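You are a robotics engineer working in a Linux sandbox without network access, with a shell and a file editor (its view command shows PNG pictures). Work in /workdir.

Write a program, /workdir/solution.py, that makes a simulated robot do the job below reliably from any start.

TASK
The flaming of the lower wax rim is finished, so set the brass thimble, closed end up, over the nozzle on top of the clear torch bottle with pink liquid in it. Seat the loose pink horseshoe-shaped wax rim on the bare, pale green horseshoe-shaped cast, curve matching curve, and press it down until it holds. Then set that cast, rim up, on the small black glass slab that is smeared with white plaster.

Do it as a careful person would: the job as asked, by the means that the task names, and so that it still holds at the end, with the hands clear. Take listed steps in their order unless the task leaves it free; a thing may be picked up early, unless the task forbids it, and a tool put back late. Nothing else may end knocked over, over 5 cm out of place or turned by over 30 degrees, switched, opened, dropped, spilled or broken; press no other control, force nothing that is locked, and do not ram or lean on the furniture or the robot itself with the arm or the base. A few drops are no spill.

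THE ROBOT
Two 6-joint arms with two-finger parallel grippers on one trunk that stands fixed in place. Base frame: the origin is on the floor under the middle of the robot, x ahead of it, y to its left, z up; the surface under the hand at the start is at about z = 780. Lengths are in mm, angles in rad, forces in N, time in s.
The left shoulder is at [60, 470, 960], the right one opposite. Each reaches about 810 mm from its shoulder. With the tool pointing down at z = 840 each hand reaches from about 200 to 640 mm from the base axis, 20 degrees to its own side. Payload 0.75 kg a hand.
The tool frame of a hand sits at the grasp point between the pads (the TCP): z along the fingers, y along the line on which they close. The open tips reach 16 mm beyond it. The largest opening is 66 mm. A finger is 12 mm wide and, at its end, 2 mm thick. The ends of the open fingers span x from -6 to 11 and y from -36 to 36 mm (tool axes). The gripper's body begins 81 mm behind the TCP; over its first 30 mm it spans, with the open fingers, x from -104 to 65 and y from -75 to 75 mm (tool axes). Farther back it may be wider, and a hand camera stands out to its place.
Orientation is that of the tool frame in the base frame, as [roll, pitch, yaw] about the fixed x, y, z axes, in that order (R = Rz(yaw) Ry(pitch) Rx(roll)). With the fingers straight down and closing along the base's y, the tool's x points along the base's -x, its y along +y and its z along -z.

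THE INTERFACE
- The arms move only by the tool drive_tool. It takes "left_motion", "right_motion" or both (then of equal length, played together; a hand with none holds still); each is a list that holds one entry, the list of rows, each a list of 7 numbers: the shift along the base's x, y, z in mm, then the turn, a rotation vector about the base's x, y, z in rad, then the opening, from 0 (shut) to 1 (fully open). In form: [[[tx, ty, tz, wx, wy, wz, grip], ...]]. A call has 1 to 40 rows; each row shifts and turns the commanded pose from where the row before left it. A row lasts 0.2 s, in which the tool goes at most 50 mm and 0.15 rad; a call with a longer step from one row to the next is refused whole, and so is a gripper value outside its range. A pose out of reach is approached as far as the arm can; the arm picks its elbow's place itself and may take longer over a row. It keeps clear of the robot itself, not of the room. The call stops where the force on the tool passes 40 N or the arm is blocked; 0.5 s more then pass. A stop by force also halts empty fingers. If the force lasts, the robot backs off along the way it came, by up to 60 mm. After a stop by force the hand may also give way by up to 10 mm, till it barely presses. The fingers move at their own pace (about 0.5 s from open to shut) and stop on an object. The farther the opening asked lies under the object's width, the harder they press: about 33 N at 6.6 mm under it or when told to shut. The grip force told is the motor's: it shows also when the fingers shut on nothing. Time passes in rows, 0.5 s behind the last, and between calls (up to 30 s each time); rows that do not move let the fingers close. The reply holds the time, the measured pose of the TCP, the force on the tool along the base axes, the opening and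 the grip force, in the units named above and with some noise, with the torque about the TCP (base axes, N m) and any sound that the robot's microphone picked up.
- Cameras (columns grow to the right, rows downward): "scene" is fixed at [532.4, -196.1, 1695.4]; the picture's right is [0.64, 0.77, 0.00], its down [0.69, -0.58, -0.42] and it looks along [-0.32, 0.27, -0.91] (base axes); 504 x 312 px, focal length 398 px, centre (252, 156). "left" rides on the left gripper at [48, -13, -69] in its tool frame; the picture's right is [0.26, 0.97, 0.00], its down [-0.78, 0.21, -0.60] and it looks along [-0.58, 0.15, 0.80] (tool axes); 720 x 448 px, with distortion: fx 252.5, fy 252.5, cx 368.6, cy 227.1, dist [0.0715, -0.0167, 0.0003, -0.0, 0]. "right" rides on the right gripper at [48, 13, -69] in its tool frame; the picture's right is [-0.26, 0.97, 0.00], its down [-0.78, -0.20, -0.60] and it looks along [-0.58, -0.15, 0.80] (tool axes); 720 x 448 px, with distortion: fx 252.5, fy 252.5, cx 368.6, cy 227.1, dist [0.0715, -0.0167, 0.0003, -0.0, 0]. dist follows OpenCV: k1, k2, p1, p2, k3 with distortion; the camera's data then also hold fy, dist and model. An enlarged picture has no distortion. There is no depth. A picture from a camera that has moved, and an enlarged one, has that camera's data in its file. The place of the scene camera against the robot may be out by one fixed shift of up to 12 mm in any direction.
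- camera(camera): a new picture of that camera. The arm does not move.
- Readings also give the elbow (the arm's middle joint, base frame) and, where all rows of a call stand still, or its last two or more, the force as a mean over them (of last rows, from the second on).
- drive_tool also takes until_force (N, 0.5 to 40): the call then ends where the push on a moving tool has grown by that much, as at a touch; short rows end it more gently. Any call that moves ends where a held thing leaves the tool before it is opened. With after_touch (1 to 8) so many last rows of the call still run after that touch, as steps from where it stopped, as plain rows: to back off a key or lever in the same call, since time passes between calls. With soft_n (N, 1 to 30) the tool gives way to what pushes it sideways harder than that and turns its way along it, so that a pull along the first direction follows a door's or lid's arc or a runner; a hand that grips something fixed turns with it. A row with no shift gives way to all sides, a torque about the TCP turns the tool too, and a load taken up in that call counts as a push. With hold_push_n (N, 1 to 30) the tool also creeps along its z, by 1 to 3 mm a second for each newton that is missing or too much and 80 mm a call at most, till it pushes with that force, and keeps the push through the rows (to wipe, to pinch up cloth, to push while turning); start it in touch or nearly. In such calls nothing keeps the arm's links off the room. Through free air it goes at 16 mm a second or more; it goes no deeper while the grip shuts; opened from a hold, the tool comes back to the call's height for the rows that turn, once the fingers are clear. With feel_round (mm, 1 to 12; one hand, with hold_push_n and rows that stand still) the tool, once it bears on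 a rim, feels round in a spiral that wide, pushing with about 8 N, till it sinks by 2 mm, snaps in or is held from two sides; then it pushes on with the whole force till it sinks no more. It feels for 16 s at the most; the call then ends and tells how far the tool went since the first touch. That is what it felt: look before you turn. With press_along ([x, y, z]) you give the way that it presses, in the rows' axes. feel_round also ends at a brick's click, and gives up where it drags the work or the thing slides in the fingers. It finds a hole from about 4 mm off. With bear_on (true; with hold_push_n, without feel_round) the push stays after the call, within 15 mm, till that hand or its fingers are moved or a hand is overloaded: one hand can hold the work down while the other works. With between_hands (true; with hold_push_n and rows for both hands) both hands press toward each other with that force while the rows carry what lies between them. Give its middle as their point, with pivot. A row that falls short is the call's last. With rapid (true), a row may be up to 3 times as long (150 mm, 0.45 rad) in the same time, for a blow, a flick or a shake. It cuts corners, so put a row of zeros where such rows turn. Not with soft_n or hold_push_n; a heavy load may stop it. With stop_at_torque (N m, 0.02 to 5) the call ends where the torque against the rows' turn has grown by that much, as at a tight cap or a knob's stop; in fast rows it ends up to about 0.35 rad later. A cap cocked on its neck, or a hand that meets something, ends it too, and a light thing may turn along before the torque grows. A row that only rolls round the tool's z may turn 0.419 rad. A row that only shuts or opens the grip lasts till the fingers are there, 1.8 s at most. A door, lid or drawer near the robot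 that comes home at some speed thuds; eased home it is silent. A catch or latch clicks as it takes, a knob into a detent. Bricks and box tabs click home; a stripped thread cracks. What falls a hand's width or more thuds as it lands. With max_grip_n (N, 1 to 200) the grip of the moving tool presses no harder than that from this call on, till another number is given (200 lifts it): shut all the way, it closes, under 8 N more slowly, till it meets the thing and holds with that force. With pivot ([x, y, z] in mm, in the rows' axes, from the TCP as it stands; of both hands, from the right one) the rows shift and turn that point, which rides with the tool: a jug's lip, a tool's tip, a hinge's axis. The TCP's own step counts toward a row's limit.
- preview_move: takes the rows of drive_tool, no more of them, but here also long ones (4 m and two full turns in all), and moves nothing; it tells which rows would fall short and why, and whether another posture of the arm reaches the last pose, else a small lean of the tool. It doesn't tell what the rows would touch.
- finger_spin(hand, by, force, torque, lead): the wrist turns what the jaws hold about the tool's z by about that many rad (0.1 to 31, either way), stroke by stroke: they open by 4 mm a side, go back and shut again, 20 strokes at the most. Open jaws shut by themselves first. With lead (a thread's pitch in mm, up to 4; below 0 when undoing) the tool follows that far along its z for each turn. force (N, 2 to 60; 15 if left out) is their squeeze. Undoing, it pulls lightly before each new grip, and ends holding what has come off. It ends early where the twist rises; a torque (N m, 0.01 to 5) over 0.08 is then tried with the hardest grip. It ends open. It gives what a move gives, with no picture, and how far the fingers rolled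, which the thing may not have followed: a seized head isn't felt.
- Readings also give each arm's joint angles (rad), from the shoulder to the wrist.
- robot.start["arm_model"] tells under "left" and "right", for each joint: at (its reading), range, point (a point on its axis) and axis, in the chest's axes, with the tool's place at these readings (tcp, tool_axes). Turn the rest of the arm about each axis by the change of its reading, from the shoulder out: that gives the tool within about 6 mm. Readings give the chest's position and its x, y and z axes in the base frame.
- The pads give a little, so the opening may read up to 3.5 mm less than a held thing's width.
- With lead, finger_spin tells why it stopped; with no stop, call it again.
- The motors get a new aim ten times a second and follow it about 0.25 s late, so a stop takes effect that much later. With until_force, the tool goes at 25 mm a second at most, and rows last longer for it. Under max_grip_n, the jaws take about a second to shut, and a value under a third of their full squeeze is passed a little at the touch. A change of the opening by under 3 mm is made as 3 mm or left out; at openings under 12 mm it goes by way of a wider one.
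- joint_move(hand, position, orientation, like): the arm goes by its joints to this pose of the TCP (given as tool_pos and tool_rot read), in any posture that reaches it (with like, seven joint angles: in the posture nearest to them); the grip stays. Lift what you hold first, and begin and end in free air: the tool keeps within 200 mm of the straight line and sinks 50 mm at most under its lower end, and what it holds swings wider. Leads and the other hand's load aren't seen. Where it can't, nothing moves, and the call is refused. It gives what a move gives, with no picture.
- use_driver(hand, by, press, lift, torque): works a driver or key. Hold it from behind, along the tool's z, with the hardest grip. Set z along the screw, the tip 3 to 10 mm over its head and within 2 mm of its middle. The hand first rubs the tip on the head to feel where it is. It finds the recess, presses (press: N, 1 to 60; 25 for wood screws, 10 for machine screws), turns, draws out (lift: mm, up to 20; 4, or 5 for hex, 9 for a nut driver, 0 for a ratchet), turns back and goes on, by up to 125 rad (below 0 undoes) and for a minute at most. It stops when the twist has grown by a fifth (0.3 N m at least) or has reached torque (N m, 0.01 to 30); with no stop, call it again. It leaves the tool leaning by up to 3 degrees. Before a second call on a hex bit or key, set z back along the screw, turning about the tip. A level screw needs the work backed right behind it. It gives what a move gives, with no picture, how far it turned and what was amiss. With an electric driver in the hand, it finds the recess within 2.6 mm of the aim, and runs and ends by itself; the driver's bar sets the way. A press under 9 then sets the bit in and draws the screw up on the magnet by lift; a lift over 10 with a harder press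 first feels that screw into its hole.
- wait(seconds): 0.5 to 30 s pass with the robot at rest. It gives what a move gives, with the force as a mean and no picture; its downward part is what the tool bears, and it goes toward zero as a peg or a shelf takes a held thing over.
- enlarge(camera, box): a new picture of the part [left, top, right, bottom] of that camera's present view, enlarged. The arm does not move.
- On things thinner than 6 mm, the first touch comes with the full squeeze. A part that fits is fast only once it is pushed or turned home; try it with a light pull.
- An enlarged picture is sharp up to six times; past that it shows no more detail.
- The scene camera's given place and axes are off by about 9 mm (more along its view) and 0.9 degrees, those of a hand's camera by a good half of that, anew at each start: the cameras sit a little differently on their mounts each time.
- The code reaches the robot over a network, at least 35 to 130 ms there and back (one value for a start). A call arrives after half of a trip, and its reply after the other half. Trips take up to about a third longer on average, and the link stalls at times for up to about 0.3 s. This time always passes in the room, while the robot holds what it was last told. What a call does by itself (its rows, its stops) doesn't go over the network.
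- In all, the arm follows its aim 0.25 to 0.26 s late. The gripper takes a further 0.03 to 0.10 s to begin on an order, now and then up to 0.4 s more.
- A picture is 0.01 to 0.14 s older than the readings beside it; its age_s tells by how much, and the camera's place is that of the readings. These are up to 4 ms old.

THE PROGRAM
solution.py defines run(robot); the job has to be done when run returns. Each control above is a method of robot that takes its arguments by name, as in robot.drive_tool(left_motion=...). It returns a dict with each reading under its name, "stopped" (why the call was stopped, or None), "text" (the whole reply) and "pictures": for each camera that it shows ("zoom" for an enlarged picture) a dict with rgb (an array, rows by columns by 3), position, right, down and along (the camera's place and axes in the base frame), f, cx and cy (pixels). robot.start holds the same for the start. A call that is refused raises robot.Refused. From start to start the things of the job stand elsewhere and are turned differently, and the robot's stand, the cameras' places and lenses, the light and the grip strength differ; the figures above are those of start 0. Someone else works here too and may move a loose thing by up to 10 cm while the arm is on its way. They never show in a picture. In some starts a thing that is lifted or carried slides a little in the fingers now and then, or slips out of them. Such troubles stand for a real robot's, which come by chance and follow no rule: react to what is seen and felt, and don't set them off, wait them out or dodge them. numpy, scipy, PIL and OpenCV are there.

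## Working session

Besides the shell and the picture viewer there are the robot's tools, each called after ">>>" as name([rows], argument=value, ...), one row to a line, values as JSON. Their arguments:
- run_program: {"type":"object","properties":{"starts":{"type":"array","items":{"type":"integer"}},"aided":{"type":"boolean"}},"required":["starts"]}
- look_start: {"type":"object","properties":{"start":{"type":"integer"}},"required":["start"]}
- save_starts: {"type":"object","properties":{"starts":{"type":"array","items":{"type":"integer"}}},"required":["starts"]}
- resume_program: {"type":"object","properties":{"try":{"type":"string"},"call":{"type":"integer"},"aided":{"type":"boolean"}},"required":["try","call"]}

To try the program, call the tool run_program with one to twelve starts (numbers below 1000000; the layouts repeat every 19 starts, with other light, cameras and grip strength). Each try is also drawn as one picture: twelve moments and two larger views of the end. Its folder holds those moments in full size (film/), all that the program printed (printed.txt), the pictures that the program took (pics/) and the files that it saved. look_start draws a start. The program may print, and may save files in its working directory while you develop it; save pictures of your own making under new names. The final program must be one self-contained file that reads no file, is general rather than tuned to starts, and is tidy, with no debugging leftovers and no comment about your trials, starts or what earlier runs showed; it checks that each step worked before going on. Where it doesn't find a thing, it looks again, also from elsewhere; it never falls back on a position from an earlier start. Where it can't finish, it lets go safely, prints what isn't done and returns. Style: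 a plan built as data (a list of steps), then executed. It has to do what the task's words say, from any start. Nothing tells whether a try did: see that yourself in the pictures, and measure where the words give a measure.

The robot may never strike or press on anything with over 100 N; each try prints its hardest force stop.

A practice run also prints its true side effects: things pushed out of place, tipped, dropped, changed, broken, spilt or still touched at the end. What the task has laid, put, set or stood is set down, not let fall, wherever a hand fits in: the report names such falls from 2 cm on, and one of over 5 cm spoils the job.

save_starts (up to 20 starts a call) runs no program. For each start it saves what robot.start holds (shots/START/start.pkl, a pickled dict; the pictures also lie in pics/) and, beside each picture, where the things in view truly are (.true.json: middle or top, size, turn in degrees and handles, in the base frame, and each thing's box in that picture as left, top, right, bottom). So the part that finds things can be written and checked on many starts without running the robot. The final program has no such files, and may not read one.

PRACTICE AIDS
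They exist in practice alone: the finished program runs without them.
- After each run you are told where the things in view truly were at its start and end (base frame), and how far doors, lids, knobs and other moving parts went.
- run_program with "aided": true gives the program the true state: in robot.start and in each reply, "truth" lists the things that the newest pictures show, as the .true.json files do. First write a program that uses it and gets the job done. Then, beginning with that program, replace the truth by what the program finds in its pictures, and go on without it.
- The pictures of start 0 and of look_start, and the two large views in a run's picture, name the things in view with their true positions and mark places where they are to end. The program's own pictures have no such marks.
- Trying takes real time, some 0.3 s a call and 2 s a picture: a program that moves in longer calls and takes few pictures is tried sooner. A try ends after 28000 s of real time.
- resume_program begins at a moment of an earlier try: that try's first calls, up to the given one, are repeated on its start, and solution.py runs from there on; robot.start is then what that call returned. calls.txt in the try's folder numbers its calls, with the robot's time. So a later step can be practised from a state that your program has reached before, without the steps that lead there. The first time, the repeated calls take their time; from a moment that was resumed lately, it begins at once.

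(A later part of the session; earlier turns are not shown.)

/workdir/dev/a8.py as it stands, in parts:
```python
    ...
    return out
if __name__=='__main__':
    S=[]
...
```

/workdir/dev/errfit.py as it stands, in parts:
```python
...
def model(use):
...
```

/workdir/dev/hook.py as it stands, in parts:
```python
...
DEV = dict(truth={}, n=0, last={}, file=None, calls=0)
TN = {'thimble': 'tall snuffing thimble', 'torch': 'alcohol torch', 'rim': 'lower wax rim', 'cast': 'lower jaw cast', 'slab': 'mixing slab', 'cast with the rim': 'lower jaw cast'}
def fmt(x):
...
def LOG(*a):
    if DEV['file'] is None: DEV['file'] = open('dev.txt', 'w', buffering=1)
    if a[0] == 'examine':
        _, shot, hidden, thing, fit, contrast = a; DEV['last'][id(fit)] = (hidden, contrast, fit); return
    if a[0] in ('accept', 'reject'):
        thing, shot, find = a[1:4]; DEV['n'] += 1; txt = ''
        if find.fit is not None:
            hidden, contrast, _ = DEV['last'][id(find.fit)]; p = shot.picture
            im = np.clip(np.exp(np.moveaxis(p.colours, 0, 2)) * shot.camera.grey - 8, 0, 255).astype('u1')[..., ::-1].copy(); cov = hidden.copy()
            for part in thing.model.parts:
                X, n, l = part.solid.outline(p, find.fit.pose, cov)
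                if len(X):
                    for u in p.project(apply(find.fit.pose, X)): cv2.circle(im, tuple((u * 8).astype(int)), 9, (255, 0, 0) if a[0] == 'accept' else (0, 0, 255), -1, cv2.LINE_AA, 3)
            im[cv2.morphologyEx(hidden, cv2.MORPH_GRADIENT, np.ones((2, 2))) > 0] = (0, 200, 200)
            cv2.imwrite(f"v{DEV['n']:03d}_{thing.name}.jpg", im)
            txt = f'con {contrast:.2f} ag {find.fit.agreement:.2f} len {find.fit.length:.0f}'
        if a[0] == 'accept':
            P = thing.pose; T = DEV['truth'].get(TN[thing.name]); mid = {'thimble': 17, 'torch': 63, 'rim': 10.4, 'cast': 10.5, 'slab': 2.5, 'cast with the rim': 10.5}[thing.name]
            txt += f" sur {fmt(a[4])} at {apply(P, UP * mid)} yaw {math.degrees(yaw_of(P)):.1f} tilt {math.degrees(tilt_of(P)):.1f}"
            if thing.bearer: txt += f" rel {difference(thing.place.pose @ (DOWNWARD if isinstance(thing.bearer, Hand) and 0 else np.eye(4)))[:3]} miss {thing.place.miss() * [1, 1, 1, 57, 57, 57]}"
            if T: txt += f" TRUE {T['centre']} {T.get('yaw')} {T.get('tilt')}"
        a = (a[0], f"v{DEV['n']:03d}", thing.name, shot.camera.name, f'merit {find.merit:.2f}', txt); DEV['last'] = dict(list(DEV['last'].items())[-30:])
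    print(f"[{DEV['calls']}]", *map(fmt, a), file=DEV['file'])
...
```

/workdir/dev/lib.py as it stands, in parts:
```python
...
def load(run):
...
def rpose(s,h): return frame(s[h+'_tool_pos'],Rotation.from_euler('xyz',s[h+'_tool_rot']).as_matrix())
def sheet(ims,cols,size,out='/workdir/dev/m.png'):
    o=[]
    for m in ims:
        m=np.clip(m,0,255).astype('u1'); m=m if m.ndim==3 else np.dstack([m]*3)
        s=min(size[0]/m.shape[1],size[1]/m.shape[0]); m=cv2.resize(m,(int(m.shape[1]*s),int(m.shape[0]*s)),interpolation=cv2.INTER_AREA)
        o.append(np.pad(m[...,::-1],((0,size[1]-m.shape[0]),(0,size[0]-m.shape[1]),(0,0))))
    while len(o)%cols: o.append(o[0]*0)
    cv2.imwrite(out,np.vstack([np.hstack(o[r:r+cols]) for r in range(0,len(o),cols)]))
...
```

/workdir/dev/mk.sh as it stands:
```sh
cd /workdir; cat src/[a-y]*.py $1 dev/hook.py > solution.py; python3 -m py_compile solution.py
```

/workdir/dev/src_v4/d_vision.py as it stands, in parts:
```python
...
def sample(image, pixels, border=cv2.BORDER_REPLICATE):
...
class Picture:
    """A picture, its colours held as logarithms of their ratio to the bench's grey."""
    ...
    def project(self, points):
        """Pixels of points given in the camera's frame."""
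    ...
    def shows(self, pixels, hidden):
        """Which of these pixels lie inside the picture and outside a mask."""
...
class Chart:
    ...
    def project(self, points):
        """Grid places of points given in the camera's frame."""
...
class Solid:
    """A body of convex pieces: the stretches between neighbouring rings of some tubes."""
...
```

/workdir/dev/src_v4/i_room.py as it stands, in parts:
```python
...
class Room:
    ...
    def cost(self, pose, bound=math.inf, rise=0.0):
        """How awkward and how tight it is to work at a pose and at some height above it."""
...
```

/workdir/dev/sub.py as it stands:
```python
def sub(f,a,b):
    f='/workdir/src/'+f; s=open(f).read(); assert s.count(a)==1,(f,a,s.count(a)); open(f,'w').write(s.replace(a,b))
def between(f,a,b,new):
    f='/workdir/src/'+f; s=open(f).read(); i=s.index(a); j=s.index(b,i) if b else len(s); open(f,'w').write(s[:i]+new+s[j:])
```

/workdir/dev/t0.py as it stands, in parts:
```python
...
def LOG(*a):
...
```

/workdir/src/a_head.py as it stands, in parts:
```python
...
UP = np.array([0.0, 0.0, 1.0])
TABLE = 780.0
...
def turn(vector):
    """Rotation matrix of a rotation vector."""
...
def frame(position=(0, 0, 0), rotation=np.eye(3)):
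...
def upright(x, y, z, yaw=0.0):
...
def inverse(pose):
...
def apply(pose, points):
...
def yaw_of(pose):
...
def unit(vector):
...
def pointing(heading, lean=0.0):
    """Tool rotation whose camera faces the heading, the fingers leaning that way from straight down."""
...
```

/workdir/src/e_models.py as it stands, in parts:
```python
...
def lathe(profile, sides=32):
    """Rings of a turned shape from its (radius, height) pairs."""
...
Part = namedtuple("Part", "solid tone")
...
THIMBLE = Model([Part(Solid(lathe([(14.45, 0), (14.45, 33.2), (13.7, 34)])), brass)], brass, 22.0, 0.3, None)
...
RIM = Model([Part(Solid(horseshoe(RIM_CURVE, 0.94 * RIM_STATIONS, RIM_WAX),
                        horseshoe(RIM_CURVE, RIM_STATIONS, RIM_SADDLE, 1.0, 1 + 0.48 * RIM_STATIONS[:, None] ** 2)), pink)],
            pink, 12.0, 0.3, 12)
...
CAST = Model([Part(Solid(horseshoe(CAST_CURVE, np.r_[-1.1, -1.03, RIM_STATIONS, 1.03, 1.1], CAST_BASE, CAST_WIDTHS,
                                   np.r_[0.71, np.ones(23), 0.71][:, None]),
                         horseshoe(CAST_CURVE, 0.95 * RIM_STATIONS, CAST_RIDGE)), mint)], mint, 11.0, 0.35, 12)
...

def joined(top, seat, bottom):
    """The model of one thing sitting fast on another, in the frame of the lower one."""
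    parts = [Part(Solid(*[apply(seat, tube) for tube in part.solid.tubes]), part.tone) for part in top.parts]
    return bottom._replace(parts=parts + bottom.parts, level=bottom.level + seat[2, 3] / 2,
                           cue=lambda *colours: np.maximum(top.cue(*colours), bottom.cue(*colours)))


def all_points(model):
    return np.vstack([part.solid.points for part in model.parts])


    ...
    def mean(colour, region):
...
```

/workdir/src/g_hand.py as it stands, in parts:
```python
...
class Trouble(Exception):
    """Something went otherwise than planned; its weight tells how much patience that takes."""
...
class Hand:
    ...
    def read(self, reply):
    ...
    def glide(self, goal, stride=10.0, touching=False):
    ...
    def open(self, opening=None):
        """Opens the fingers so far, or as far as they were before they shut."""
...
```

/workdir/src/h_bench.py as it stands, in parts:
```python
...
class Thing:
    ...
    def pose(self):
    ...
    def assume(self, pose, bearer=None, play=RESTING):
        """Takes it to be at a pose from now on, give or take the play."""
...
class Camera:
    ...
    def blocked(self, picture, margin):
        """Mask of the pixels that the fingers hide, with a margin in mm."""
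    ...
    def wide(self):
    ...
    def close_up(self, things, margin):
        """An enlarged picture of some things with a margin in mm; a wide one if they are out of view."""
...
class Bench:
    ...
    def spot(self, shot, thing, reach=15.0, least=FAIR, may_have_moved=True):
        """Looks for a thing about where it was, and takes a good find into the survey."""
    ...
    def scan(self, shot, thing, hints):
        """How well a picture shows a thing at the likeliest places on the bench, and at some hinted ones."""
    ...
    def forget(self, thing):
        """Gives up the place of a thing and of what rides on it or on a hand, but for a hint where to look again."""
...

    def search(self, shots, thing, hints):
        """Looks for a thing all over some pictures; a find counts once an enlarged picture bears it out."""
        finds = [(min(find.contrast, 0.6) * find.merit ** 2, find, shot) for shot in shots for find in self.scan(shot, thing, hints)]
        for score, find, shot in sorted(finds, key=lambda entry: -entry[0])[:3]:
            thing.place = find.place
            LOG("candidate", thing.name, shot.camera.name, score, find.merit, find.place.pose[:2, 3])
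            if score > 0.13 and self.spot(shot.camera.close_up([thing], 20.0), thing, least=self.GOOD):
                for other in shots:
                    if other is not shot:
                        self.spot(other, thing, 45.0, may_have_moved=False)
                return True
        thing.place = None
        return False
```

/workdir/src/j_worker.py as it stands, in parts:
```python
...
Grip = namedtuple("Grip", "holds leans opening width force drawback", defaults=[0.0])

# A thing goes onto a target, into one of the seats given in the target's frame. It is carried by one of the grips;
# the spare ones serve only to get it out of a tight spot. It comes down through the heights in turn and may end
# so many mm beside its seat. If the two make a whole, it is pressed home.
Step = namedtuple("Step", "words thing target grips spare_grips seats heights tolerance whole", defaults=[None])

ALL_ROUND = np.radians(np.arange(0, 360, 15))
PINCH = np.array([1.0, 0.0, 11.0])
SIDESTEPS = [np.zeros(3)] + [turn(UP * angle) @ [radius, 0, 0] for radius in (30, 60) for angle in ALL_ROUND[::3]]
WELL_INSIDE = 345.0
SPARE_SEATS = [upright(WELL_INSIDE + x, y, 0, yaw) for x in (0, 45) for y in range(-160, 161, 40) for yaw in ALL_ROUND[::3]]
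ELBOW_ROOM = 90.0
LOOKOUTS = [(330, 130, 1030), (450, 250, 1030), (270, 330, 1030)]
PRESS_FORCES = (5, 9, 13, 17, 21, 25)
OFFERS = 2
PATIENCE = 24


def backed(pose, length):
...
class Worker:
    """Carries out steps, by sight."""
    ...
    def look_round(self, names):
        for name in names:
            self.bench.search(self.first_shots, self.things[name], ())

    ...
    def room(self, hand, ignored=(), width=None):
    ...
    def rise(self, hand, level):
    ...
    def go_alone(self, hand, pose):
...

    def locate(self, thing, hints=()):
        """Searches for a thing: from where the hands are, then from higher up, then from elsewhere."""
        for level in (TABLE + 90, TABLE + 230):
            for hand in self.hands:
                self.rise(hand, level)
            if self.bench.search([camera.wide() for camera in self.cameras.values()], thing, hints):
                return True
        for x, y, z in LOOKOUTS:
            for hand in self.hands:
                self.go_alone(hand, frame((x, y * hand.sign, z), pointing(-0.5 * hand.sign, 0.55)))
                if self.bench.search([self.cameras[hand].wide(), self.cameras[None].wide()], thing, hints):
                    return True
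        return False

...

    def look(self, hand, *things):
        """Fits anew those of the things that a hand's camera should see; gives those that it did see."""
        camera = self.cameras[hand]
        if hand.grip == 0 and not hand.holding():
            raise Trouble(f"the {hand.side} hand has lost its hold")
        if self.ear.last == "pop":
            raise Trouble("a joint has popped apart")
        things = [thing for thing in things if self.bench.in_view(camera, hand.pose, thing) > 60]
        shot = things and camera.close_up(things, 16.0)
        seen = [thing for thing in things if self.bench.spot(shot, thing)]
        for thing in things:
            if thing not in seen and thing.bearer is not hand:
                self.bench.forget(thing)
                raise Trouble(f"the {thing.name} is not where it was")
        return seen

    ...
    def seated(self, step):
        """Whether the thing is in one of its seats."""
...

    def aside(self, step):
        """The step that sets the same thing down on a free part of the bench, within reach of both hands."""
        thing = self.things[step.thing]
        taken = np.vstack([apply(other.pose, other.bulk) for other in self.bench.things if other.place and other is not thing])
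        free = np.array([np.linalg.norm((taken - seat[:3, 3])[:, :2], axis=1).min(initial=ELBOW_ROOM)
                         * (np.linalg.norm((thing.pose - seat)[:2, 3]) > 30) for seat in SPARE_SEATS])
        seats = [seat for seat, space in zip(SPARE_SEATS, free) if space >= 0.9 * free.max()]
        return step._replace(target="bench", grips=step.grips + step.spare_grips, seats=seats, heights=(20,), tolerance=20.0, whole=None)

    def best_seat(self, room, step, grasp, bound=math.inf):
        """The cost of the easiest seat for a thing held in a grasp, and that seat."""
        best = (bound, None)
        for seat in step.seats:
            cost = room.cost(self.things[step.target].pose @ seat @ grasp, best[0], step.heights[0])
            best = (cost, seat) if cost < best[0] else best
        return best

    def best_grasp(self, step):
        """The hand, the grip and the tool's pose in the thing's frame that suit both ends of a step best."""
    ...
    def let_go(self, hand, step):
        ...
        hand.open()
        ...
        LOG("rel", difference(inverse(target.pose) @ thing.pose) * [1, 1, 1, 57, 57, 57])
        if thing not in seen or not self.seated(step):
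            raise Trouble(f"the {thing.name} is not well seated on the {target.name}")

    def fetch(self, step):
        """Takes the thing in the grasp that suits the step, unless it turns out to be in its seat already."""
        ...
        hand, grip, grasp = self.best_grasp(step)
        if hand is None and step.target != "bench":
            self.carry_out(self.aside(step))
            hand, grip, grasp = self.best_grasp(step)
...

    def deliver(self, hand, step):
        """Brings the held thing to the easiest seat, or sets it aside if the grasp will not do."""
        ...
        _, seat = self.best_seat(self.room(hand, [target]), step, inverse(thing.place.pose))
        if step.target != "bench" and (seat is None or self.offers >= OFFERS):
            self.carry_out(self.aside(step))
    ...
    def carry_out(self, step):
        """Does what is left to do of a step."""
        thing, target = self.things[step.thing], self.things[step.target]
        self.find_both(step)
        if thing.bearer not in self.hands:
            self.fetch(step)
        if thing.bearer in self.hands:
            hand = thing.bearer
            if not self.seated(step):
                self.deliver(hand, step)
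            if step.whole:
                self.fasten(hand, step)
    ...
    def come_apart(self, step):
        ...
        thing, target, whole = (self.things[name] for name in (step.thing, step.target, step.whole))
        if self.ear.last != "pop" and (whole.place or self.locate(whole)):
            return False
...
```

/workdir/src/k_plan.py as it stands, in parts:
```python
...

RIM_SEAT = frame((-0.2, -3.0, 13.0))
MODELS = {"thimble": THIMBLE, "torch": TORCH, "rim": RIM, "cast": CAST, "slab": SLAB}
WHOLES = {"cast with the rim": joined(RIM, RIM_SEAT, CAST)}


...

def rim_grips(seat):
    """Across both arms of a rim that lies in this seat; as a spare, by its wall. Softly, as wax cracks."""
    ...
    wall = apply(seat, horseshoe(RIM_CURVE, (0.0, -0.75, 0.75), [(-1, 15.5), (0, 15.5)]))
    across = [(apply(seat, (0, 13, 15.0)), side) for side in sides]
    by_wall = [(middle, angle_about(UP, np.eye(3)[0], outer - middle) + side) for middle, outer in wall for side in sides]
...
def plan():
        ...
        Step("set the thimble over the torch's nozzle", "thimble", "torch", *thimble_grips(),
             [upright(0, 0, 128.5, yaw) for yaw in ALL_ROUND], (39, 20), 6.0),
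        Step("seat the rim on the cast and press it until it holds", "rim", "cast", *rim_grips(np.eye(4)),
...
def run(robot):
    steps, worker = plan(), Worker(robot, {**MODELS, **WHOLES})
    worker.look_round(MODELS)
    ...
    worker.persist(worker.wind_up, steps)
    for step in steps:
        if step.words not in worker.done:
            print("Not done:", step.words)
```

```bash
cd /workdir; cat > /tmp/e3.py <<'EOF'
import sys; sys.path.insert(0,'/workdir/dev')
from sub import *
sub('k_plan.py','(0, 13, 15.0)','(0, 9, 15.0)')
between('e_models.py','def joined(','def all_points(','''def moved(model, pose):
    return model._replace(parts=[Part(Solid(*[apply(pose, tube) for tube in part.solid.tubes]), part.tone) for part in model.parts])


def joined(top, seat, bottom):
    """The model of one thing sitting fast on another, in the frame of the lower one."""
    return bottom._replace(parts=moved(top, seat).parts + bottom.parts, level=bottom.level + seat[2, 3] / 2,
                           cue=lambda *colours: np.maximum(top.cue(*colours), bottom.cue(*colours)))


''')
between('h_bench.py','    def search(',None,'''    def search(self, shots, things, hints):
        """Looks all over some pictures for any of the things; a find counts once an enlarged picture bears it out."""
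        finds = [(min(find.contrast, 0.6) * find.merit ** 2, find, shot, thing)
                 for thing in things for shot in shots for find in self.scan(shot, thing, hints)]
        for score, find, shot, thing in sorted(finds, key=lambda entry: -entry[0])[:3 * len(things)]:
            thing.place = find.place
            LOG("candidate", thing.name, shot.camera.name, score, find.merit, find.place.pose[:2, 3])
            if score > 0.13 and self.spot(shot.camera.close_up([thing], 20.0), thing, least=self.GOOD):
                for other in shots:
                    if other is not shot:
                        self.spot(other, thing, 45.0, may_have_moved=False)
                return True
            thing.place = None
        return False
''')
sub('j_worker.py','self.bench.search(self.first_shots, self.things[name], ())','self.bench.search(self.first_shots, [self.things[name]], ())')
between('j_worker.py','    def locate(self','    def look(self','''    def locate(self, things, hints=()):
        """Searches for any of the things: from where the hands are, then from higher up, then from elsewhere."""
        for level in (TABLE + 90, TABLE + 230):
            for hand in self.hands:
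                self.rise(hand, level)
            if self.bench.search([camera.wide() for camera in self.cameras.values()], things, hints):
                return True
        for x, y, z in LOOKOUTS:
            for hand in self.hands:
                self.go_alone(hand, frame((x, y * hand.sign, z), pointing(-0.5 * hand.sign, 0.55)))
                if self.bench.search([self.cameras[hand].wide(), self.cameras[None].wide()], things, hints):
                    return True
        return False

    def find_both(self, step):
        """Finds whichever of a step's two things is missing; one may lie on the other, or have toppled."""
        thing, target, seat = self.things[step.thing], self.things[step.target], step.seats[0]
        toppled = [self.things[remedy.thing] for remedy in step.remedies]
        for forms, other, link in (([thing, *toppled], target, seat), ([target], thing, inverse(seat))):
            hints = [other.pose @ link] if other.place and not other.bearer else []
            if not (any(form.place for form in forms) or self.locate(forms, [hint for hint in hints if hint[2, 3] > TABLE - 5])):
                raise Trouble(f"the {forms[0].name} is nowhere to be seen", PATIENCE // 3)

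''')
sub('j_worker.py','self.locate(whole)','self.locate([whole])')
between('j_worker.py','    def aside(self','    def best_seat(','''    def on_free_bench(self, step):
        """The step with its seat repeated all over the free part of the bench that both hands reach."""
        thing = self.things[step.thing]
        taken = np.vstack([apply(other.pose, other.bulk) for other in self.bench.things if other.place and other is not thing])
        free = np.array([np.linalg.norm((taken - spot[:3, 3])[:, :2], axis=1).min(initial=ELBOW_ROOM)
                         * (np.linalg.norm((thing.pose - spot)[:2, 3]) > 30) for spot in SPARE_SPOTS])
        return step._replace(seats=[spot @ step.seats[0] for spot, space in zip(SPARE_SPOTS, free) if space >= 0.9 * free.max()])

    def set_aside(self, step):
        """Sets a step's thing down on the bench, by any of its grips."""
        self.carry_out(self.on_free_bench(Step("set aside", step.thing, "bench", step.grips + step.spare_grips)))

''')
s=open('/workdir/src/j_worker.py').read().replace('self.carry_out(self.aside(step))','self.set_aside(step)').replace('SPARE_SEATS','SPARE_SPOTS'); open('/workdir/src/j_worker.py','w').write(s)
sub('j_worker.py','if hand is None and step.target != "bench":','if hand is None and step.spare_grips:')
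sub('j_worker.py','if step.target != "bench" and (seat is None or','if step.spare_grips and (seat is None or')
between('j_worker.py','# A thing goes onto a target','ALL_ROUND =','''# A thing goes onto a target, into one of the seats given in the target's frame. It is carried by one of the grips;
# the spare ones serve only to get it out of a tight spot. It comes down through the heights in turn and may end
# so many mm beside its seat. If the two make a whole, it is pressed home. The remedies are steps that right it
# if it has toppled.
Step = namedtuple("Step", "words thing target grips spare_grips seats heights tolerance whole remedies",
                  defaults=[[], [np.eye(4)], (20,), 20.0, None, []])

''')
sub('j_worker.py','''        self.find_both(step)
        if thing.bearer not in self.hands:
''','''        self.find_both(step)
        for remedy in step.remedies:
            if self.things[remedy.thing].place:
                self.carry_out(self.on_free_bench(remedy))
                self.bench.forget(self.things[remedy.thing])
                raise Trouble(f"the {thing.name} had toppled")
        if thing.bearer not in self.hands:
''')
sub('j_worker.py','''        for step in steps:
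            if self.things[step.thing].bearer in self.hands:
''','''        for step in [each for step in steps for each in (step, *step.remedies)]:
            if self.things[step.thing].bearer in self.hands:
''')
sub('k_plan.py','''WHOLES = {"cast with the rim": joined(RIM, RIM_SEAT, CAST)}
''','''LATER_MODELS = {"cast with the rim": joined(RIM, RIM_SEAT, CAST),
                "toppled thimble": moved(THIMBLE, ON_ITS_SIDE)._replace(level=14.0, turn_step=15)}
''')
sub('k_plan.py','RIM_SEAT = frame((-0.2, -3.0, 13.0))\n','RIM_SEAT = frame((-0.2, -3.0, 13.0))\nON_ITS_SIDE = frame((-17.0, 0, 14.45), turn([0, math.pi / 2, 0]))\n')
sub('k_plan.py','**WHOLES','**LATER_MODELS')
sub('k_plan.py','def rim_grips(','''def toppled_grips():
    """Aslant from beyond its closed end, so that it can be stood up; as a spare, from above."""
    ways = [[(UP * 14.45, heading)] for heading in (0.0, math.pi)]
    grip = Grip(ways[0] + ways[1], (0.0, 0.3, -0.3, 0.6), 50.0, 29.0, 26)
    return [grip._replace(holds=ways[0], leans=(-0.9, -0.8, -1.05)), grip._replace(holds=ways[1], leans=(0.75, 0.6, 0.85))], [grip]


def rim_grips(''')
sub('k_plan.py','''(39, 20), 6.0),''','''(39, 20), 6.0,
             remedies=[Step("stand the thimble up", "toppled thimble", "bench", *toppled_grips(), [inverse(ON_ITS_SIDE)])]),''')
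EOF
python3 /tmp/e3.py; sed -i "s/'cast with the rim': 'lower jaw cast'}/'cast with the rim': 'lower jaw cast', 'toppled thimble': 'tall snuffing thimble', 'upturned thimble': 'tall snuffing thimble'}/; s/'cast with the rim': 10.5}/'cast with the rim': 10.5, 'toppled thimble': 14.45, 'upturned thimble': 17}/" dev/hook.py; sed -i 's/WHOLES/LATER_MODELS/g' dev/t0.py; bash dev/mk.sh; cat dev/lib.py; cat > dev/t_top.py <<'EOF'
from lib import *
import lib
lib.LOG=lambda *a:None
class Fake:
    def __init__(s,start): s.start=start
    def enlarge(s,camera,box):
        p=s.start['pictures'][camera]; return {'pictures':{'zoom':p}}
i=int(sys.argv[1]); w=Worker(Fake(pickle.load(open(f'/workdir/shots/{i}/start.pkl','rb'))),{**MODELS,**LATER_MODELS}); w.look_round(MODELS)
print({n:t.pose[:2,3].round() for n,t in w.things.items() if t.place})
w.things['thimble'].place=None; t=w.things['toppled thimble']; rem=plan()[0].remedies[0]
for x,y in [(270,-100),(345,-60),(345,-240),(390,-40),(440,0),(492,8),(450,-220)]:
    s='';t0=time.time()
    for yaw in range(0,360,30):
        t.assume(upright(x,y,TABLE,math.radians(yaw)))
        h,g,gr=w.best_grasp(w.on_free_bench(rem))
        if h: s+=f' {h.side[0]}{"+" if g.leans[0]>0 else "-"}'
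        else: s+=' ..' if w.best_grasp(w.on_free_bench(Step('',rem.thing,'bench',rem.grips+rem.spare_grips)))[0] else ' XX'
    print(x,y,s,round(time.time()-t0,1))
EOF
cd dev; export OMP_NUM_THREADS=1; python3 t_top.py 2
```

```text
import glob,pickle,sys,time,json
exec(''.join(open(f).read() for f in sorted(glob.glob('/workdir/src/[a-y]*.py'))))
np.set_printoptions(precision=2,suppress=True,linewidth=220)
def load(run):
    L=pickle.load(open((glob.glob(f'/workdir/runs/{run}/log.pkl') or glob.glob(f'/workdir/runs/{run}*/log.pkl'))[0],'rb'))
    for e in L:
        for p in e['rep']['pictures'].values():
            if p['rgb'].ndim<3: p['rgb']=cv2.imdecode(p['rgb'],1)
    return L
def rpose(s,h): return frame(s[h+'_tool_pos'],Rotation.from_euler('xyz',s[h+'_tool_rot']).as_matrix())
def sheet(ims,cols,size,out='/workdir/dev/m.png'):
    o=[]
    for m in ims:
        m=np.clip(m,0,255).astype('u1'); m=m if m.ndim==3 else np.dstack([m]*3)
        s=min(size[0]/m.shape[1],size[1]/m.shape[0]); m=cv2.resize(m,(int(m.shape[1]*s),int(m.shape[0]*s)),interpolation=cv2.INTER_AREA)
        o.append(np.pad(m[...,::-1],((0,size[1]-m.shape[0]),(0,size[0]-m.shape[1]),(0,0))))
    while len(o)%cols: o.append(o[0]*0)
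    cv2.imwrite(out,np.vstack([np.hstack(o[r:r+cols]) for r in range(0,len(o),cols)]))
STARTS=[1,3,4,7,8,12,14,16]
{'thimble': array([437.,   3.]), 'torch': array([ 352., -145.]), 'rim': array([344.,  15.]), 'cast': array([333., 246.]), 'slab': array([467., 105.]), 'bench': array([0., 0.])}
270 -100  XX XX XX l+ XX XX XX XX XX .. XX XX 0.8
345 -60  XX XX .. .. XX XX XX XX .. .. XX XX 0.8
345 -240  XX XX .. .. .. .. .. .. .. .. .. .. 0.8
390 -40  XX XX XX XX .. .. XX XX XX XX .. .. 0.7
440 0  .. .. l+ .. .. .. .. .. .. .. .. .. 0.8
492 8  .. .. .. .. .. XX l+ .. .. .. .. XX 0.7
450 -220  .. XX .. .. .. .. .. XX .. .. .. .. 0.8
```

```bash
cd /workdir; python3 - <<'EOF'
import sys; sys.path.insert(0,'/workdir/dev')
from sub import *
sub('k_plan.py','leans=(-0.9, -0.8, -1.05)','leans=(-0.6, -0.52, -0.68)')
sub('k_plan.py','leans=(0.75, 0.6, 0.85)','leans=(0.72, 0.62, 0.82)')
sub('k_plan.py','[inverse(ON_ITS_SIDE)]','[ALMOST_UPRIGHT]')
sub('k_plan.py','MODELS = {"thimble"','ALMOST_UPRIGHT = frame(UP * 3.6, turn([0, 0.25, 0])) @ inverse(ON_ITS_SIDE)\nMODELS = {"thimble"')
EOF
cd dev; sed -i 's/^for x,y in .*/for x,y in [(270,-50),(345,-300),(345,120),(390,-40),(440,0),(492,8),(450,-260)]:/' t_top.py; export OMP_NUM_THREADS=1; python3 t_top.py 2; sed -i 's/^w.things\[.thimble.\].place=None;/for n in MODELS: w.things[n].place=None if n!="slab" else w.things[n].place\nw.things["slab"].assume(upright(480,300,TABLE));/' t_top.py;  python3 t_top.py 2
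```

```text
{'thimble': array([437.,   3.]), 'torch': array([ 352., -145.]), 'rim': array([344.,  15.]), 'cast': array([333., 246.]), 'slab': array([467., 105.]), 'bench': array([0., 0.])}
270 -50  .. l- l- l- .. .. .. .. .. .. .. .. 0.8
345 -300  r- r- r- .. r- r+ r+ XX r- r- r- r- 0.4
345 120  l- l- l- l- .. l+ l+ l- l- l- l- l- 0.5
390 -40  XX XX XX XX l+ .. XX XX XX XX .. .. 0.6
440 0  .. .. l+ l+ l- l- l- r+ r+ r- r- .. 0.5
492 8  .. .. .. l+ l+ XX l+ r+ r+ r+ .. XX 0.5
450 -260  r- r- r- r- .. .. r+ XX r- r- r- r- 0.5
{'thimble': array([437.,   3.]), 'torch': array([ 352., -145.]), 'rim': array([344.,  15.]), 'cast': array([333., 246.]), 'slab': array([467., 105.]), 'bench': array([0., 0.])}
270 -50  r- l- l- l- .. .. .. .. .. r+ r- r- 1.8
345 -300  r- r- r- r- r- r+ r+ .. r- r- r- r- 1.6
345 120  l- l- l- l- l+ l+ l+ l+ l- l- l- l- 1.9
390 -40  .. .. l+ l- l+ r- r- r- r- r- r- r- 1.8
440 0  .. .. l- l- l- l- r- r- r- r- r- .. 1.7
492 8  .. .. .. l+ l- l- l+ r- r- r+ .. .. 1.6
450 -260  r- r- r- r- r- r- r- .. r- r- r- r- 1.6
```

```bash
cd /workdir; python3 - <<'EOF'
import sys; sys.path.insert(0,'/workdir/dev')
from sub import *
between('j_worker.py','# A thing goes onto a target','PINCH =','''ALL_ROUND = np.radians(np.arange(0, 360, 15))
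ANY_TURN = [upright(0, 0, 0, yaw) for yaw in ALL_ROUND[::3]]

# A thing goes onto a target, into one of the seats given in the target's frame. It is carried by one of the grips.
# The spare grips and seats serve to set it aside, out of a tight spot. It comes down through the heights in turn
# and may end so many mm beside its seat. If the two make a whole, it is pressed home. The remedies are steps that
# right it if it has toppled.
Step = namedtuple("Step", "words thing target grips spare_grips seats heights tolerance whole remedies spare_seats",
                  defaults=[[], ANY_TURN, (20,), 20.0, None, [], ANY_TURN])

''')
sub('j_worker.py','SPARE_SPOTS = [upright(WELL_INSIDE + x, y, 0, yaw) for x in (0, 45) for y in range(-160, 161, 40) for yaw in ALL_ROUND[::3]]','SPARE_SPOTS = [frame((WELL_INSIDE + x, y, 0)) for x in (0, 45) for y in range(-160, 161, 40)]')
sub('j_worker.py','''        return step._replace(seats=[spot @ step.seats[0] for spot, space in zip(SPARE_SPOTS, free) if space >= 0.9 * free.max()])
''','''        spots = [spot for spot, space in zip(SPARE_SPOTS, free) if space >= 0.9 * free.max()]
        return step._replace(seats=[spot @ seat for spot in spots for seat in step.seats])
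''')
sub('j_worker.py','with its seat repeated','with its seats repeated')
sub('j_worker.py','''        self.carry_out(self.on_free_bench(Step("set aside", step.thing, "bench", step.grips + step.spare_grips)))
''','''        aside = Step("set aside", step.thing, "bench", step.grips + step.spare_grips, seats=step.spare_seats)
        self.carry_out(self.on_free_bench(aside))
''')
sub('j_worker.py','if thing not in seen or not self.seated(step):','if step.target != "bench" and not (thing in seen and self.seated(step)):')
sub('k_plan.py','''*toppled_grips(), [ALMOST_UPRIGHT])]),''','''*toppled_grips(),
                            [heading @ ALMOST_UPRIGHT for heading in ANY_TURN], spare_seats=ANY_TURN[2::4])]),''')
EOF
cd dev; python3 - <<'EOF'
from lib import *
L=load('024_start2')
for k in (0,16,40):
    for t in L[k]['rep'].get('truth',[]):
        if 'thimble' in t['name']: print(k,t)
EOF
```

```text
0 {'name': 'tall snuffing thimble', 'centre': [437.0, 7.0, 797.0], 'size': [30.0, 29.0, 34.0], 'yaw': 104.0, 'tilt': 0, 'foot_top_z': [780.0, 814.0]}
16 {'name': 'tall snuffing thimble', 'centre': [437.0, 7.0, 815.0], 'size': [30.0, 29.0, 34.0], 'yaw': 104.0, 'tilt': 1, 'foot_top_z': [798.0, 832.0]}
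40 {'name': 'tall snuffing thimble', 'centre': [492.0, 8.0, 795.0], 'size': [30.0, 29.0, 34.0], 'yaw': 82.0, 'tilt': 90, 'foot_top_z': [779.0, 811.0]}
```

```bash
cd /workdir; cat > dev/lay.py <<'EOF'


# dev only: lays the thimble down, photographs it, stands it on its head, photographs it
def run(robot):
    import pickle
    rng = np.random.default_rng(int(abs(robot.start['left_tool_pos'][2] * 10)))
    steps, w = plan(), Worker(robot, {**MODELS, **LATER_MODELS}); w.look_round(MODELS)
    th, top, data = w.things['thimble'], w.things['toppled thimble'], []
    def photos(thing, label, n):
        k = 0
        for _ in range(200):
            if k >= n: break
            hand = w.hands[rng.integers(2)]; d = rng.choice([70, 70, 130, 220])
            pose = backed(frame(thing.pose[:3, 3] * [1, 1, 0] + UP * 800, pointing(rng.uniform(-2.2, 2.2), rng.uniform(0, 0.7))), d)
            if w.room(hand).cost(pose) > 1.5: continue
            w.go_alone(hand, pose); k += 1
            for cam in [w.cameras[hand]] + [w.cameras[None]] * (k == 1) + [w.cameras[o] for o in w.hands if o is not hand] * (k == 2):
                shot = cam.close_up([thing], 20.0)
                if w.bench.spot(shot, thing):
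                    data.append((label, cam.name, robot.log[-1]['rep']['pictures'], cam.grey, w.bench.survey.sightings[-1][2].pose, cam.blocked(shot.picture, 1.2)))
                    pickle.dump(data, open('faces.pkl', 'wb'))
    photos(th, 'up', 2)
    grip = Grip([(UP * 17, 0.0)], (0.72, -0.6), 66.0, 29.0, 26)
    seats = [t @ frame(UP * 4, turn([0, -0.25 * s, 0])) @ frame((-17.0 * s, 0, 14.45), turn([0, s * math.pi / 2, 0])) for t in ANY_TURN for s in (1, -1)]
    p = th.pose
    for yaw in rng.permutation(ALL_ROUND):
        th.assume(upright(*p[:3, 3], yaw))
        st = w.on_free_bench(Step('lay', 'thimble', 'bench', [grip], seats=seats))
        if w.best_grasp(st)[0]: break
    w.find_both(st); w.fetch(st); hand = th.bearer; w.deliver(hand, st)
    axis, mid = th.pose[:3, 2], apply(th.pose, UP * 17)
    hand.open(); w.bench.forget(th); hand.glide(backed(hand.pose, 55.0))
    want = math.atan2(axis[1], axis[0])
    assert w.locate([top])
    if math.cos(yaw_of(top.pose) - want) < 0: top.assume(top.pose @ upright(0, 0, 0, math.pi))
    LOG('TEXT lying', want * 57.3, yaw_of(top.pose) * 57.3)
    photos(top, 'side', 8)
    top.assume(top.pose @ upright(0, 0, 0, math.pi))
    w.carry_out(w.on_free_bench(steps[0].remedies[0])); w.bench.forget(top)
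    assert w.locate([th])
    photos(th, 'down', 6)
EOF
bash dev/mk.sh dev/lay.py
```

```text
(no output)
```

>>> run_program(starts=[0,3,22,29], aided=true)

```text
start 0: the program ran to its end; ended at 160 s after 97 calls; force stops 0; side effects: torch snuffer tipped; picture: runs/026_start0/film.png
truly, at the start (base frame, mm): tall snuffing thimble middle [325.0, -228.0, 797.0], turned -35.0 degrees; torch head middle [473.0, -75.0, 916.0], turned 21.0 degrees; lower jaw cast middle [295.0, 145.0, 791.0], turned -15.0 degrees; mixing slab middle [476.0, 79.0, 782.0], turned 144.0 degrees; lower wax rim middle [344.0, 20.0, 790.0], turned -90.0 degrees; alcohol torch middle [473.0, -75.0, 843.0], turned 21.0 degrees; plaster lump middle [434.0, 79.0, 789.0], turned 147.0 degrees; hot rim plate middle [570.0, -134.0, 789.0], turned -87.0 degrees
truly, at the end (base frame, mm): tall snuffing thimble middle [338.0, -159.0, 797.0], turned 133.0 degrees; torch head middle [473.0, -75.0, 916.0], turned 21.0 degrees; lower jaw cast middle [295.0, 145.0, 791.0], turned -15.0 degrees; mixing slab middle [476.0, 79.0, 782.0], turned 144.0 degrees; alcohol torch middle [473.0, -75.0, 843.0], turned 21.0 degrees; lower wax rim middle [344.0, 20.0, 790.0], turned -90.0 degrees; hot rim plate middle [570.0, -134.0, 789.0], turned -87.0 degrees; plaster lump middle [434.0, 79.0, 789.0], turned 147.0 degrees; sponge middle [555.0, -350.0, 796.0]; blue work cloth middle [739.0, -50.0, 786.0], its own corners [[640.0, 13.0, 783.0], [635.0, -134.0, 786.0], [818.0, -150.0, 781.0], [819.0, 8.0, 785.0]], 95% lying open; curing box door middle [749.0, -273.0, 850.0], turned to 0.0 degrees (shut 0.0, open 115.0)
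truly, parts that move: curing box door turns from 0 (shut) to 115 (open) degrees: 0 at the start, 0 to 0 on the way, 0 at the end; start button slides from 0 (shut) to 3 (open) mm: -0 at the start, -0 to -0 on the way, -0 at the end

start 3: the program crashed; ended at 136 s after 80 calls; force stops 0; side effects: torch snuffer tipped; picture: runs/026_start3/film.png
truly, at the start (base frame, mm): tall snuffing thimble middle [314.0, -157.0, 797.0], turned -54.0 degrees; torch head middle [441.0, -11.0, 916.0], turned 86.0 degrees; lower jaw cast middle [347.0, 173.0, 791.0], turned -15.0 degrees; mixing slab middle [490.0, 117.0, 782.0], turned -38.0 degrees; lower wax rim middle [344.0, 20.0, 790.0], turned -90.0 degrees; alcohol torch middle [441.0, -11.0, 843.0], turned 86.0 degrees; plaster lump middle [532.0, 115.0, 789.0], turned -35.0 degrees; hot rim plate middle [570.0, -134.0, 789.0], turned -87.0 degrees
truly, at the end (base frame, mm): 
truly, parts that move: curing box door turns from 0 (shut) to 115 (open) degrees: 0 at the start, 0 to 0 on the way, 0 at the end; start button slides from 0 (shut) to 3 (open) mm: -0 at the start, -0 to -0 on the way, -0 at the end; tooth box lid turns from 0 (shut) to 170 (open) degrees: -0 at the start, -0 to -0 on the way, -0 at the end; middle drawer slides from 0 (shut) to 320 (open) mm: 0 at the start, 0 to 0 on the way, 0 at the end
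Traceback (most recent call last):
  File "solution.py", line 1609, in run
    try: plain_run(rb)
         ~~~~~~~~~^^^^
  File "solution.py", line 1555, in run
    w.carry_out(w.on_free_bench(steps[0].remedies[0])); w.bench.forget(top)
    ~~~~~~~~~~~^^^^^^^^^^^^^^^^^^^^^^^^^^^^^^^^^^^^^^^
  File "solution.py", line 1371, in carry_out
    self.let_go(hand, step)
    ~~~~~~~~~~~^^^^^^^^^^^^
  File "solution.py", line 1321, in let_go
    seen = self.look(hand, target, thing)
  File "solution.py", line 1191, in look
    raise Trouble(f"the {thing.name} is not where it was")
<run_path>.Trouble: the toppled thimble is not where it was

start 22: the program ran to its end; ended at 190 s after 108 calls; force stops 0; side effects: torch snuffer tipped; picture: runs/026_start22/film.png
truly, at the start (base frame, mm): tall snuffing thimble middle [314.0, -157.0, 797.0], turned -54.0 degrees; torch head middle [441.0, -11.0, 916.0], turned 86.0 degrees; lower jaw cast middle [347.0, 173.0, 791.0], turned -15.0 degrees; mixing slab middle [490.0, 117.0, 782.0], turned -38.0 degrees; alcohol torch middle [441.0, -11.0, 843.0], turned 86.0 degrees; lower wax rim middle [344.0, 20.0, 790.0], turned -90.0 degrees; plaster lump middle [532.0, 115.0, 789.0], turned -35.0 degrees; hot rim plate middle [570.0, -134.0, 789.0], turned -87.0 degrees
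truly, at the end (base frame, mm): 
truly, parts that move: curing box door turns from 0 (shut) to 115 (open) degrees: 0 at the start, 0 to 0 on the way, 0 at the end; start button slides from 0 (shut) to 3 (open) mm: -0 at the start, -0 to -0 on the way, -0 at the end; tooth box lid turns from 0 (shut) to 170 (open) degrees: -0 at the start, -0 to -0 on the way, -0 at the end; middle drawer slides from 0 (shut) to 320 (open) mm: 0 at the start, 0 to 0 on the way, 0 at the end

start 29: the program ran to its end; ended at 169 s after 103 calls; force stops 0; side effects: torch snuffer tipped; picture: runs/026_start29/film.png
truly, at the start (base frame, mm): tall snuffing thimble middle [372.0, -84.0, 797.0], turned 132.0 degrees; torch head middle [401.0, -193.0, 916.0], turned 62.0 degrees; lower jaw cast middle [318.0, 251.0, 791.0], turned -13.0 degrees; mixing slab middle [469.0, 158.0, 782.0], turned 137.0 degrees; lower wax rim middle [344.0, 20.0, 790.0], turned -90.0 degrees; alcohol torch middle [401.0, -193.0, 843.0], turned 62.0 degrees; plaster lump middle [427.0, 163.0, 789.0], turned 140.0 degrees; hot rim plate middle [570.0, -134.0, 789.0], turned -87.0 degrees
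truly, at the end (base frame, mm): 
truly, parts that move: tooth box lid turns from 0 (shut) to 170 (open) degrees: -0 at the start, -0 to -0 on the way, -0 at the end; tooth box lid turns from 0 (shut) to 170 (open) degrees: -0 at the start, -0 to -0 on the way, -0 at the end; curing box door turns from 0 (shut) to 115 (open) degrees: 0 at the start, 0 to 0 on the way, 0 at the end; tooth box lid turns from 0 (shut) to 170 (open) degrees: -0 at the start, -0 to -0 on the way, -0 at the end; pliers handle turns from 0 (shut) to -22 (open) degrees: 0 at the start, 0 to 0 on the way, 0 at the end
```

```bash
cd /workdir; python3 dev/sum.py 026 | cut -c1-500; cat > dev/faces.py <<'EOF'
from lib import *
D=[]
for f in sorted(glob.glob('/workdir/runs/02[6-9]*/faces.pkl')):
    for label,cam,pics,grey,pose,blocked in pickle.load(open(f,'rb')):
        p=list(pics.values())[0]; p={**p,'rgb':cv2.imdecode(p['rgb'],1)}
        D.append((f.split('/')[-2],label,cam,p,grey,pose,blocked))
if __name__=='__main__':
    ims=[]
    for run,label,cam,p,grey,pose,blocked in D:
        pic=Picture(p,grey); P=pose@(ON_ITS_SIDE if label=='side' else frame((0,0,34),turn([math.pi,0,0])) if label=='down' else np.eye(4))
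        c=pic.project(apply(P,UP*17)); r=int(30*pic.focal[0]/P[2,3]); im=cv2.getRectSubPix(p['rgb'],(2*r,2*r),tuple(map(float,c))); im=cv2.resize(im,(130,130),interpolation=cv2.INTER_AREA)
        f=-(P[:3,2]@unit(apply(P,UP*17)))
        cv2.putText(im,f'{len(ims)} {label} {f:.1f}',(2,12),0,.4,(255,255,0)); ims.append(im)
    sheet(ims,11,(130,130)); print(len(ims))
EOF
cd dev; python3 faces.py
```

```text
026_start0 [5]v014 slab merit 0.56; [13]v019 rej thimble left 0.00; [36]v028 rej toppled thimble left 0.00; [36] TEXT lying 134.76 134.79; [44]v033 rej toppled thimble left 0.00; [82]v049 rej thimble left 0.00; [85]v052 rej thimble scene 0.28; [88]v054 rej thimble left 0.00
026_start3 [3]v008 rim merit 0.52; [4]v012 cast merit 0.67; [9]v017 thimble merit 0.51; [12]v019 rej thimble left 0.00; [36]v028 rej toppled thimble left 0.00; [36] TEXT lying -0.32 -0.82; [39]v031 rej toppled thimble scene 0.07; [72]v045 rej toppled thimble right 0.00; [74]v046 rej toppled thimble right 0.00; [77]v047 rej toppled thimble right 0.00; [80]v048 rej toppled thimble right 0.06
026_start22 [12]v019 rej thimble left 0.00; relay; [42]v031 rej toppled thimble left 0.00; [42]v032 toppled thimble merit 0.53; [42] TEXT lying -0.11 -0.30; [50]v036 rej toppled thimble left 0.00; [91]v053 rej thimble left 0.00; [91]v054 rej thimble scene 0.90; [99]v058 rej thimble left 0.00
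026_start29 [40]v028 rej toppled thimble right 0.00; [40] TEXT lying -135.11 -134.33; [87]v049 rej thimble right 0.00; [93]v054 rej thimble right 0.00
70
```

View /workdir/dev/m.png

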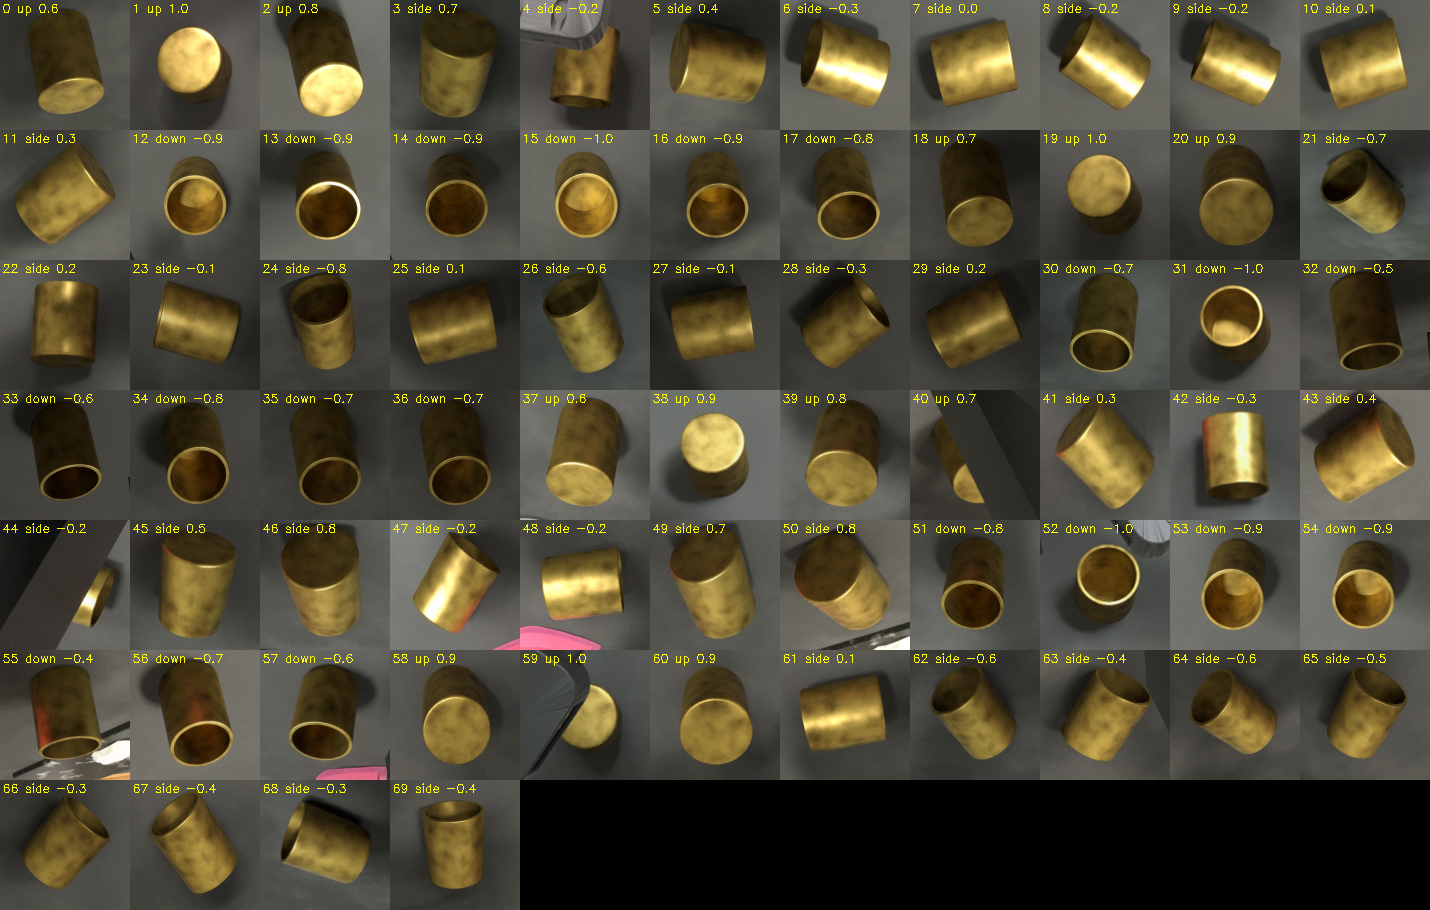

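```bash
cd /workdir/dev; cat > faces2.py <<'EOF'
from faces import *
rows=[]
for n,(run,label,cam,p,grey,pose,blocked) in enumerate(D):
    pic=Picture(p,grey); P=pose@(ON_ITS_SIDE if label=='side' else frame((0,0,34),turn([math.pi,0,0])) if label=='down' else np.eye(4))
    eye=inverse(P)[:3,3]; z=34 if eye[2]>17 else 0; f=abs(unit(eye-UP*z)[2])
    if f<0.2 or 0<eye[2]<34: continue
    rings=lathe([(r,z) for r in (3,5,7,9,11,12,13.2,13.8)],32); px=pic.project(apply(P,rings))
    b=sample(pic.colours[0],px); ok=pic.shows(px.reshape(-1,2),blocked).reshape(b.shape)
    ins=b[:5]; lip=b[6:].max(0)
    rows.append((z==0,label,n,cam,f,P[2,3],np.percentile(ins,90)-np.percentile(ins,10),np.median(lip-b[4]),np.median(lip)-np.percentile(ins,20),np.percentile(ins,20),ok.mean()))
for r in sorted(rows,key=lambda r:(r[0],r[1],r[4])): print('open  ' if r[0] else 'closed',r[1],r[2],r[3],np.array(r[4:]))
EOF
python3 faces2.py
```

```text
closed side 22 scene [  0.22 957.82   0.13   0.09   0.1   -0.86   1.  ]
closed side 41 left [  0.23 269.14   0.17   0.1    0.09  -0.19   1.  ]
closed side 5 right [  0.24 144.18   0.25   0.1    0.13  -0.27   1.  ]
closed side 43 right [  0.32 214.56   0.16   0.05   0.06  -0.04   1.  ]
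closed side 45 left [  0.41 143.43   0.2    0.12   0.09  -0.44   1.  ]
closed side 3 left [  0.61 143.2    0.19   0.09   0.1   -0.77   1.  ]
closed side 49 left [  0.63 202.85   0.2    0.07   0.07  -0.3    1.  ]
closed side 46 left [  0.74 152.94   0.26   0.1    0.12  -0.42   1.  ]
closed side 50 right [  0.78 171.64   0.24   0.06   0.1   -0.33   1.  ]
closed up 0 right [  0.48 152.52   0.16  -0.     0.01   0.42   1.  ]
closed up 37 left [  0.59 193.56   0.15   0.02   0.03   0.66   1.  ]
closed up 18 right [  0.69 192.91   0.17   0.     0.03   0.48   1.  ]
closed up 40 right [  0.7  442.23   1.07   0.01   0.04  -0.53   0.1 ]
closed up 2 right [  0.73 280.7    0.04  -0.01  -0.01   0.96   1.  ]
closed up 39 left [  0.74 141.95   0.19   0.03   0.03   0.48   1.  ]
closed up 20 right [  0.88 152.75   0.17   0.03  -0.     0.47   1.  ]
closed up 60 right [  0.88 160.95   0.17   0.04   0.06   0.53   1.  ]
closed up 58 right [  0.92 275.25   0.16   0.05   0.01   0.5    1.  ]
closed up 38 scene [   0.93 1339.05    0.14   -0.01   -0.02    0.96    1.  ]
closed up 19 scene [  0.95 972.22   0.22  -0.04  -0.08   0.37   1.  ]
closed up 1 scene [  0.98 890.33   0.19  -0.06  -0.09   0.77   1.  ]
closed up 59 scene [   1.   1297.      1.22    0.      0.72   -0.15    1.  ]
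open   down 55 right [  0.33 155.13   0.29   0.87   0.81  -0.3    1.  ]
open   down 32 right [  0.36 133.3    0.3    0.98   0.99  -0.5    1.  ]
open   down 57 left [  0.52 133.43   0.65   0.84   1.17  -0.68   1.  ]
open   down 33 right [  0.54 137.4    0.47   1.5    1.62  -0.96   1.  ]
open   down 30 left [  0.61 177.84   0.44   1.04   1.13  -0.67   1.  ]
open   down 56 right [  0.62 271.9    0.51   1.11   1.28  -0.54   1.  ]
open   down 35 right [  0.68 251.29   0.39   0.87   1.02  -0.44   1.  ]
open   down 36 right [  0.7  253.1    0.45   0.86   0.99  -0.42   1.  ]
open   down 17 right [  0.73 140.07   0.64   0.99   1.21  -0.65   1.  ]
open   down 51 left [  0.75 127.34   0.34   0.88   1.1   -0.61   1.  ]
open   down 34 right [  0.82 254.23   0.67   0.94   1.09  -0.27   1.  ]
open   down 13 right [  0.84 144.05   0.39   0.79   0.98  -0.51   1.  ]
open   down 16 right [  0.84 135.56   0.58   0.85   0.85  -0.34   1.  ]
open   down 14 right [  0.89 132.09   0.3    0.82   0.94  -0.6    1.  ]
open   down 53 left [  0.89 176.33   0.74   0.56   0.85  -0.09   1.  ]
open   down 54 left [  0.89 171.28   0.81   0.61   0.91  -0.1    1.  ]
open   down 12 right [  0.93 135.66   0.72   0.44   0.68  -0.07   1.  ]
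open   down 15 right [  0.95 259.26   0.65   0.3    0.49   0.21   1.  ]
open   down 31 scene [  0.96 932.41   1.1    0.38   0.81  -0.37   1.  ]
open   down 52 scene [   0.96 1266.44    0.24    0.34    0.56    0.01    1.  ]
open   side 28 right [  0.2  136.41   1.49  -0.1    0.41  -0.46   1.  ]
open   side 68 left [  0.21 141.11   1.41   0.06   0.53  -0.6    1.  ]
open   side 66 right [  0.21 140.5    0.69   0.13   0.17  -0.34   1.  ]
open   side 6 right [  0.24 263.42   0.45   0.1    0.24  -0.7    1.  ]
open   side 42 scene [   0.28 1285.52    0.45    0.21    0.35   -0.64    1.  ]
open   side 69 right [  0.31 138.69   0.85   0.21   0.18  -0.23   1.  ]
open   side 67 right [  0.33 256.44   0.71   0.24   0.2   -0.16   1.  ]
open   side 63 right [  0.36 384.04   0.58   0.2    0.42  -0.48   0.8 ]
open   side 65 right [  0.4  137.83   0.78   0.28   0.44  -0.57   1.  ]
open   side 62 left [  0.5  181.65   0.56   0.29   0.49  -0.86   1.  ]
open   side 64 right [  0.51 135.08   0.49   0.26   0.45  -0.61   1.  ]
open   side 26 left [  0.51 243.86   0.54   0.29   0.41  -0.88   1.  ]
open   side 21 left [  0.58 123.08   1.26   0.37   0.75  -1.1    1.  ]
open   side 24 right [  0.71 177.65   0.65   0.39   0.64  -0.65   1.  ]
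```

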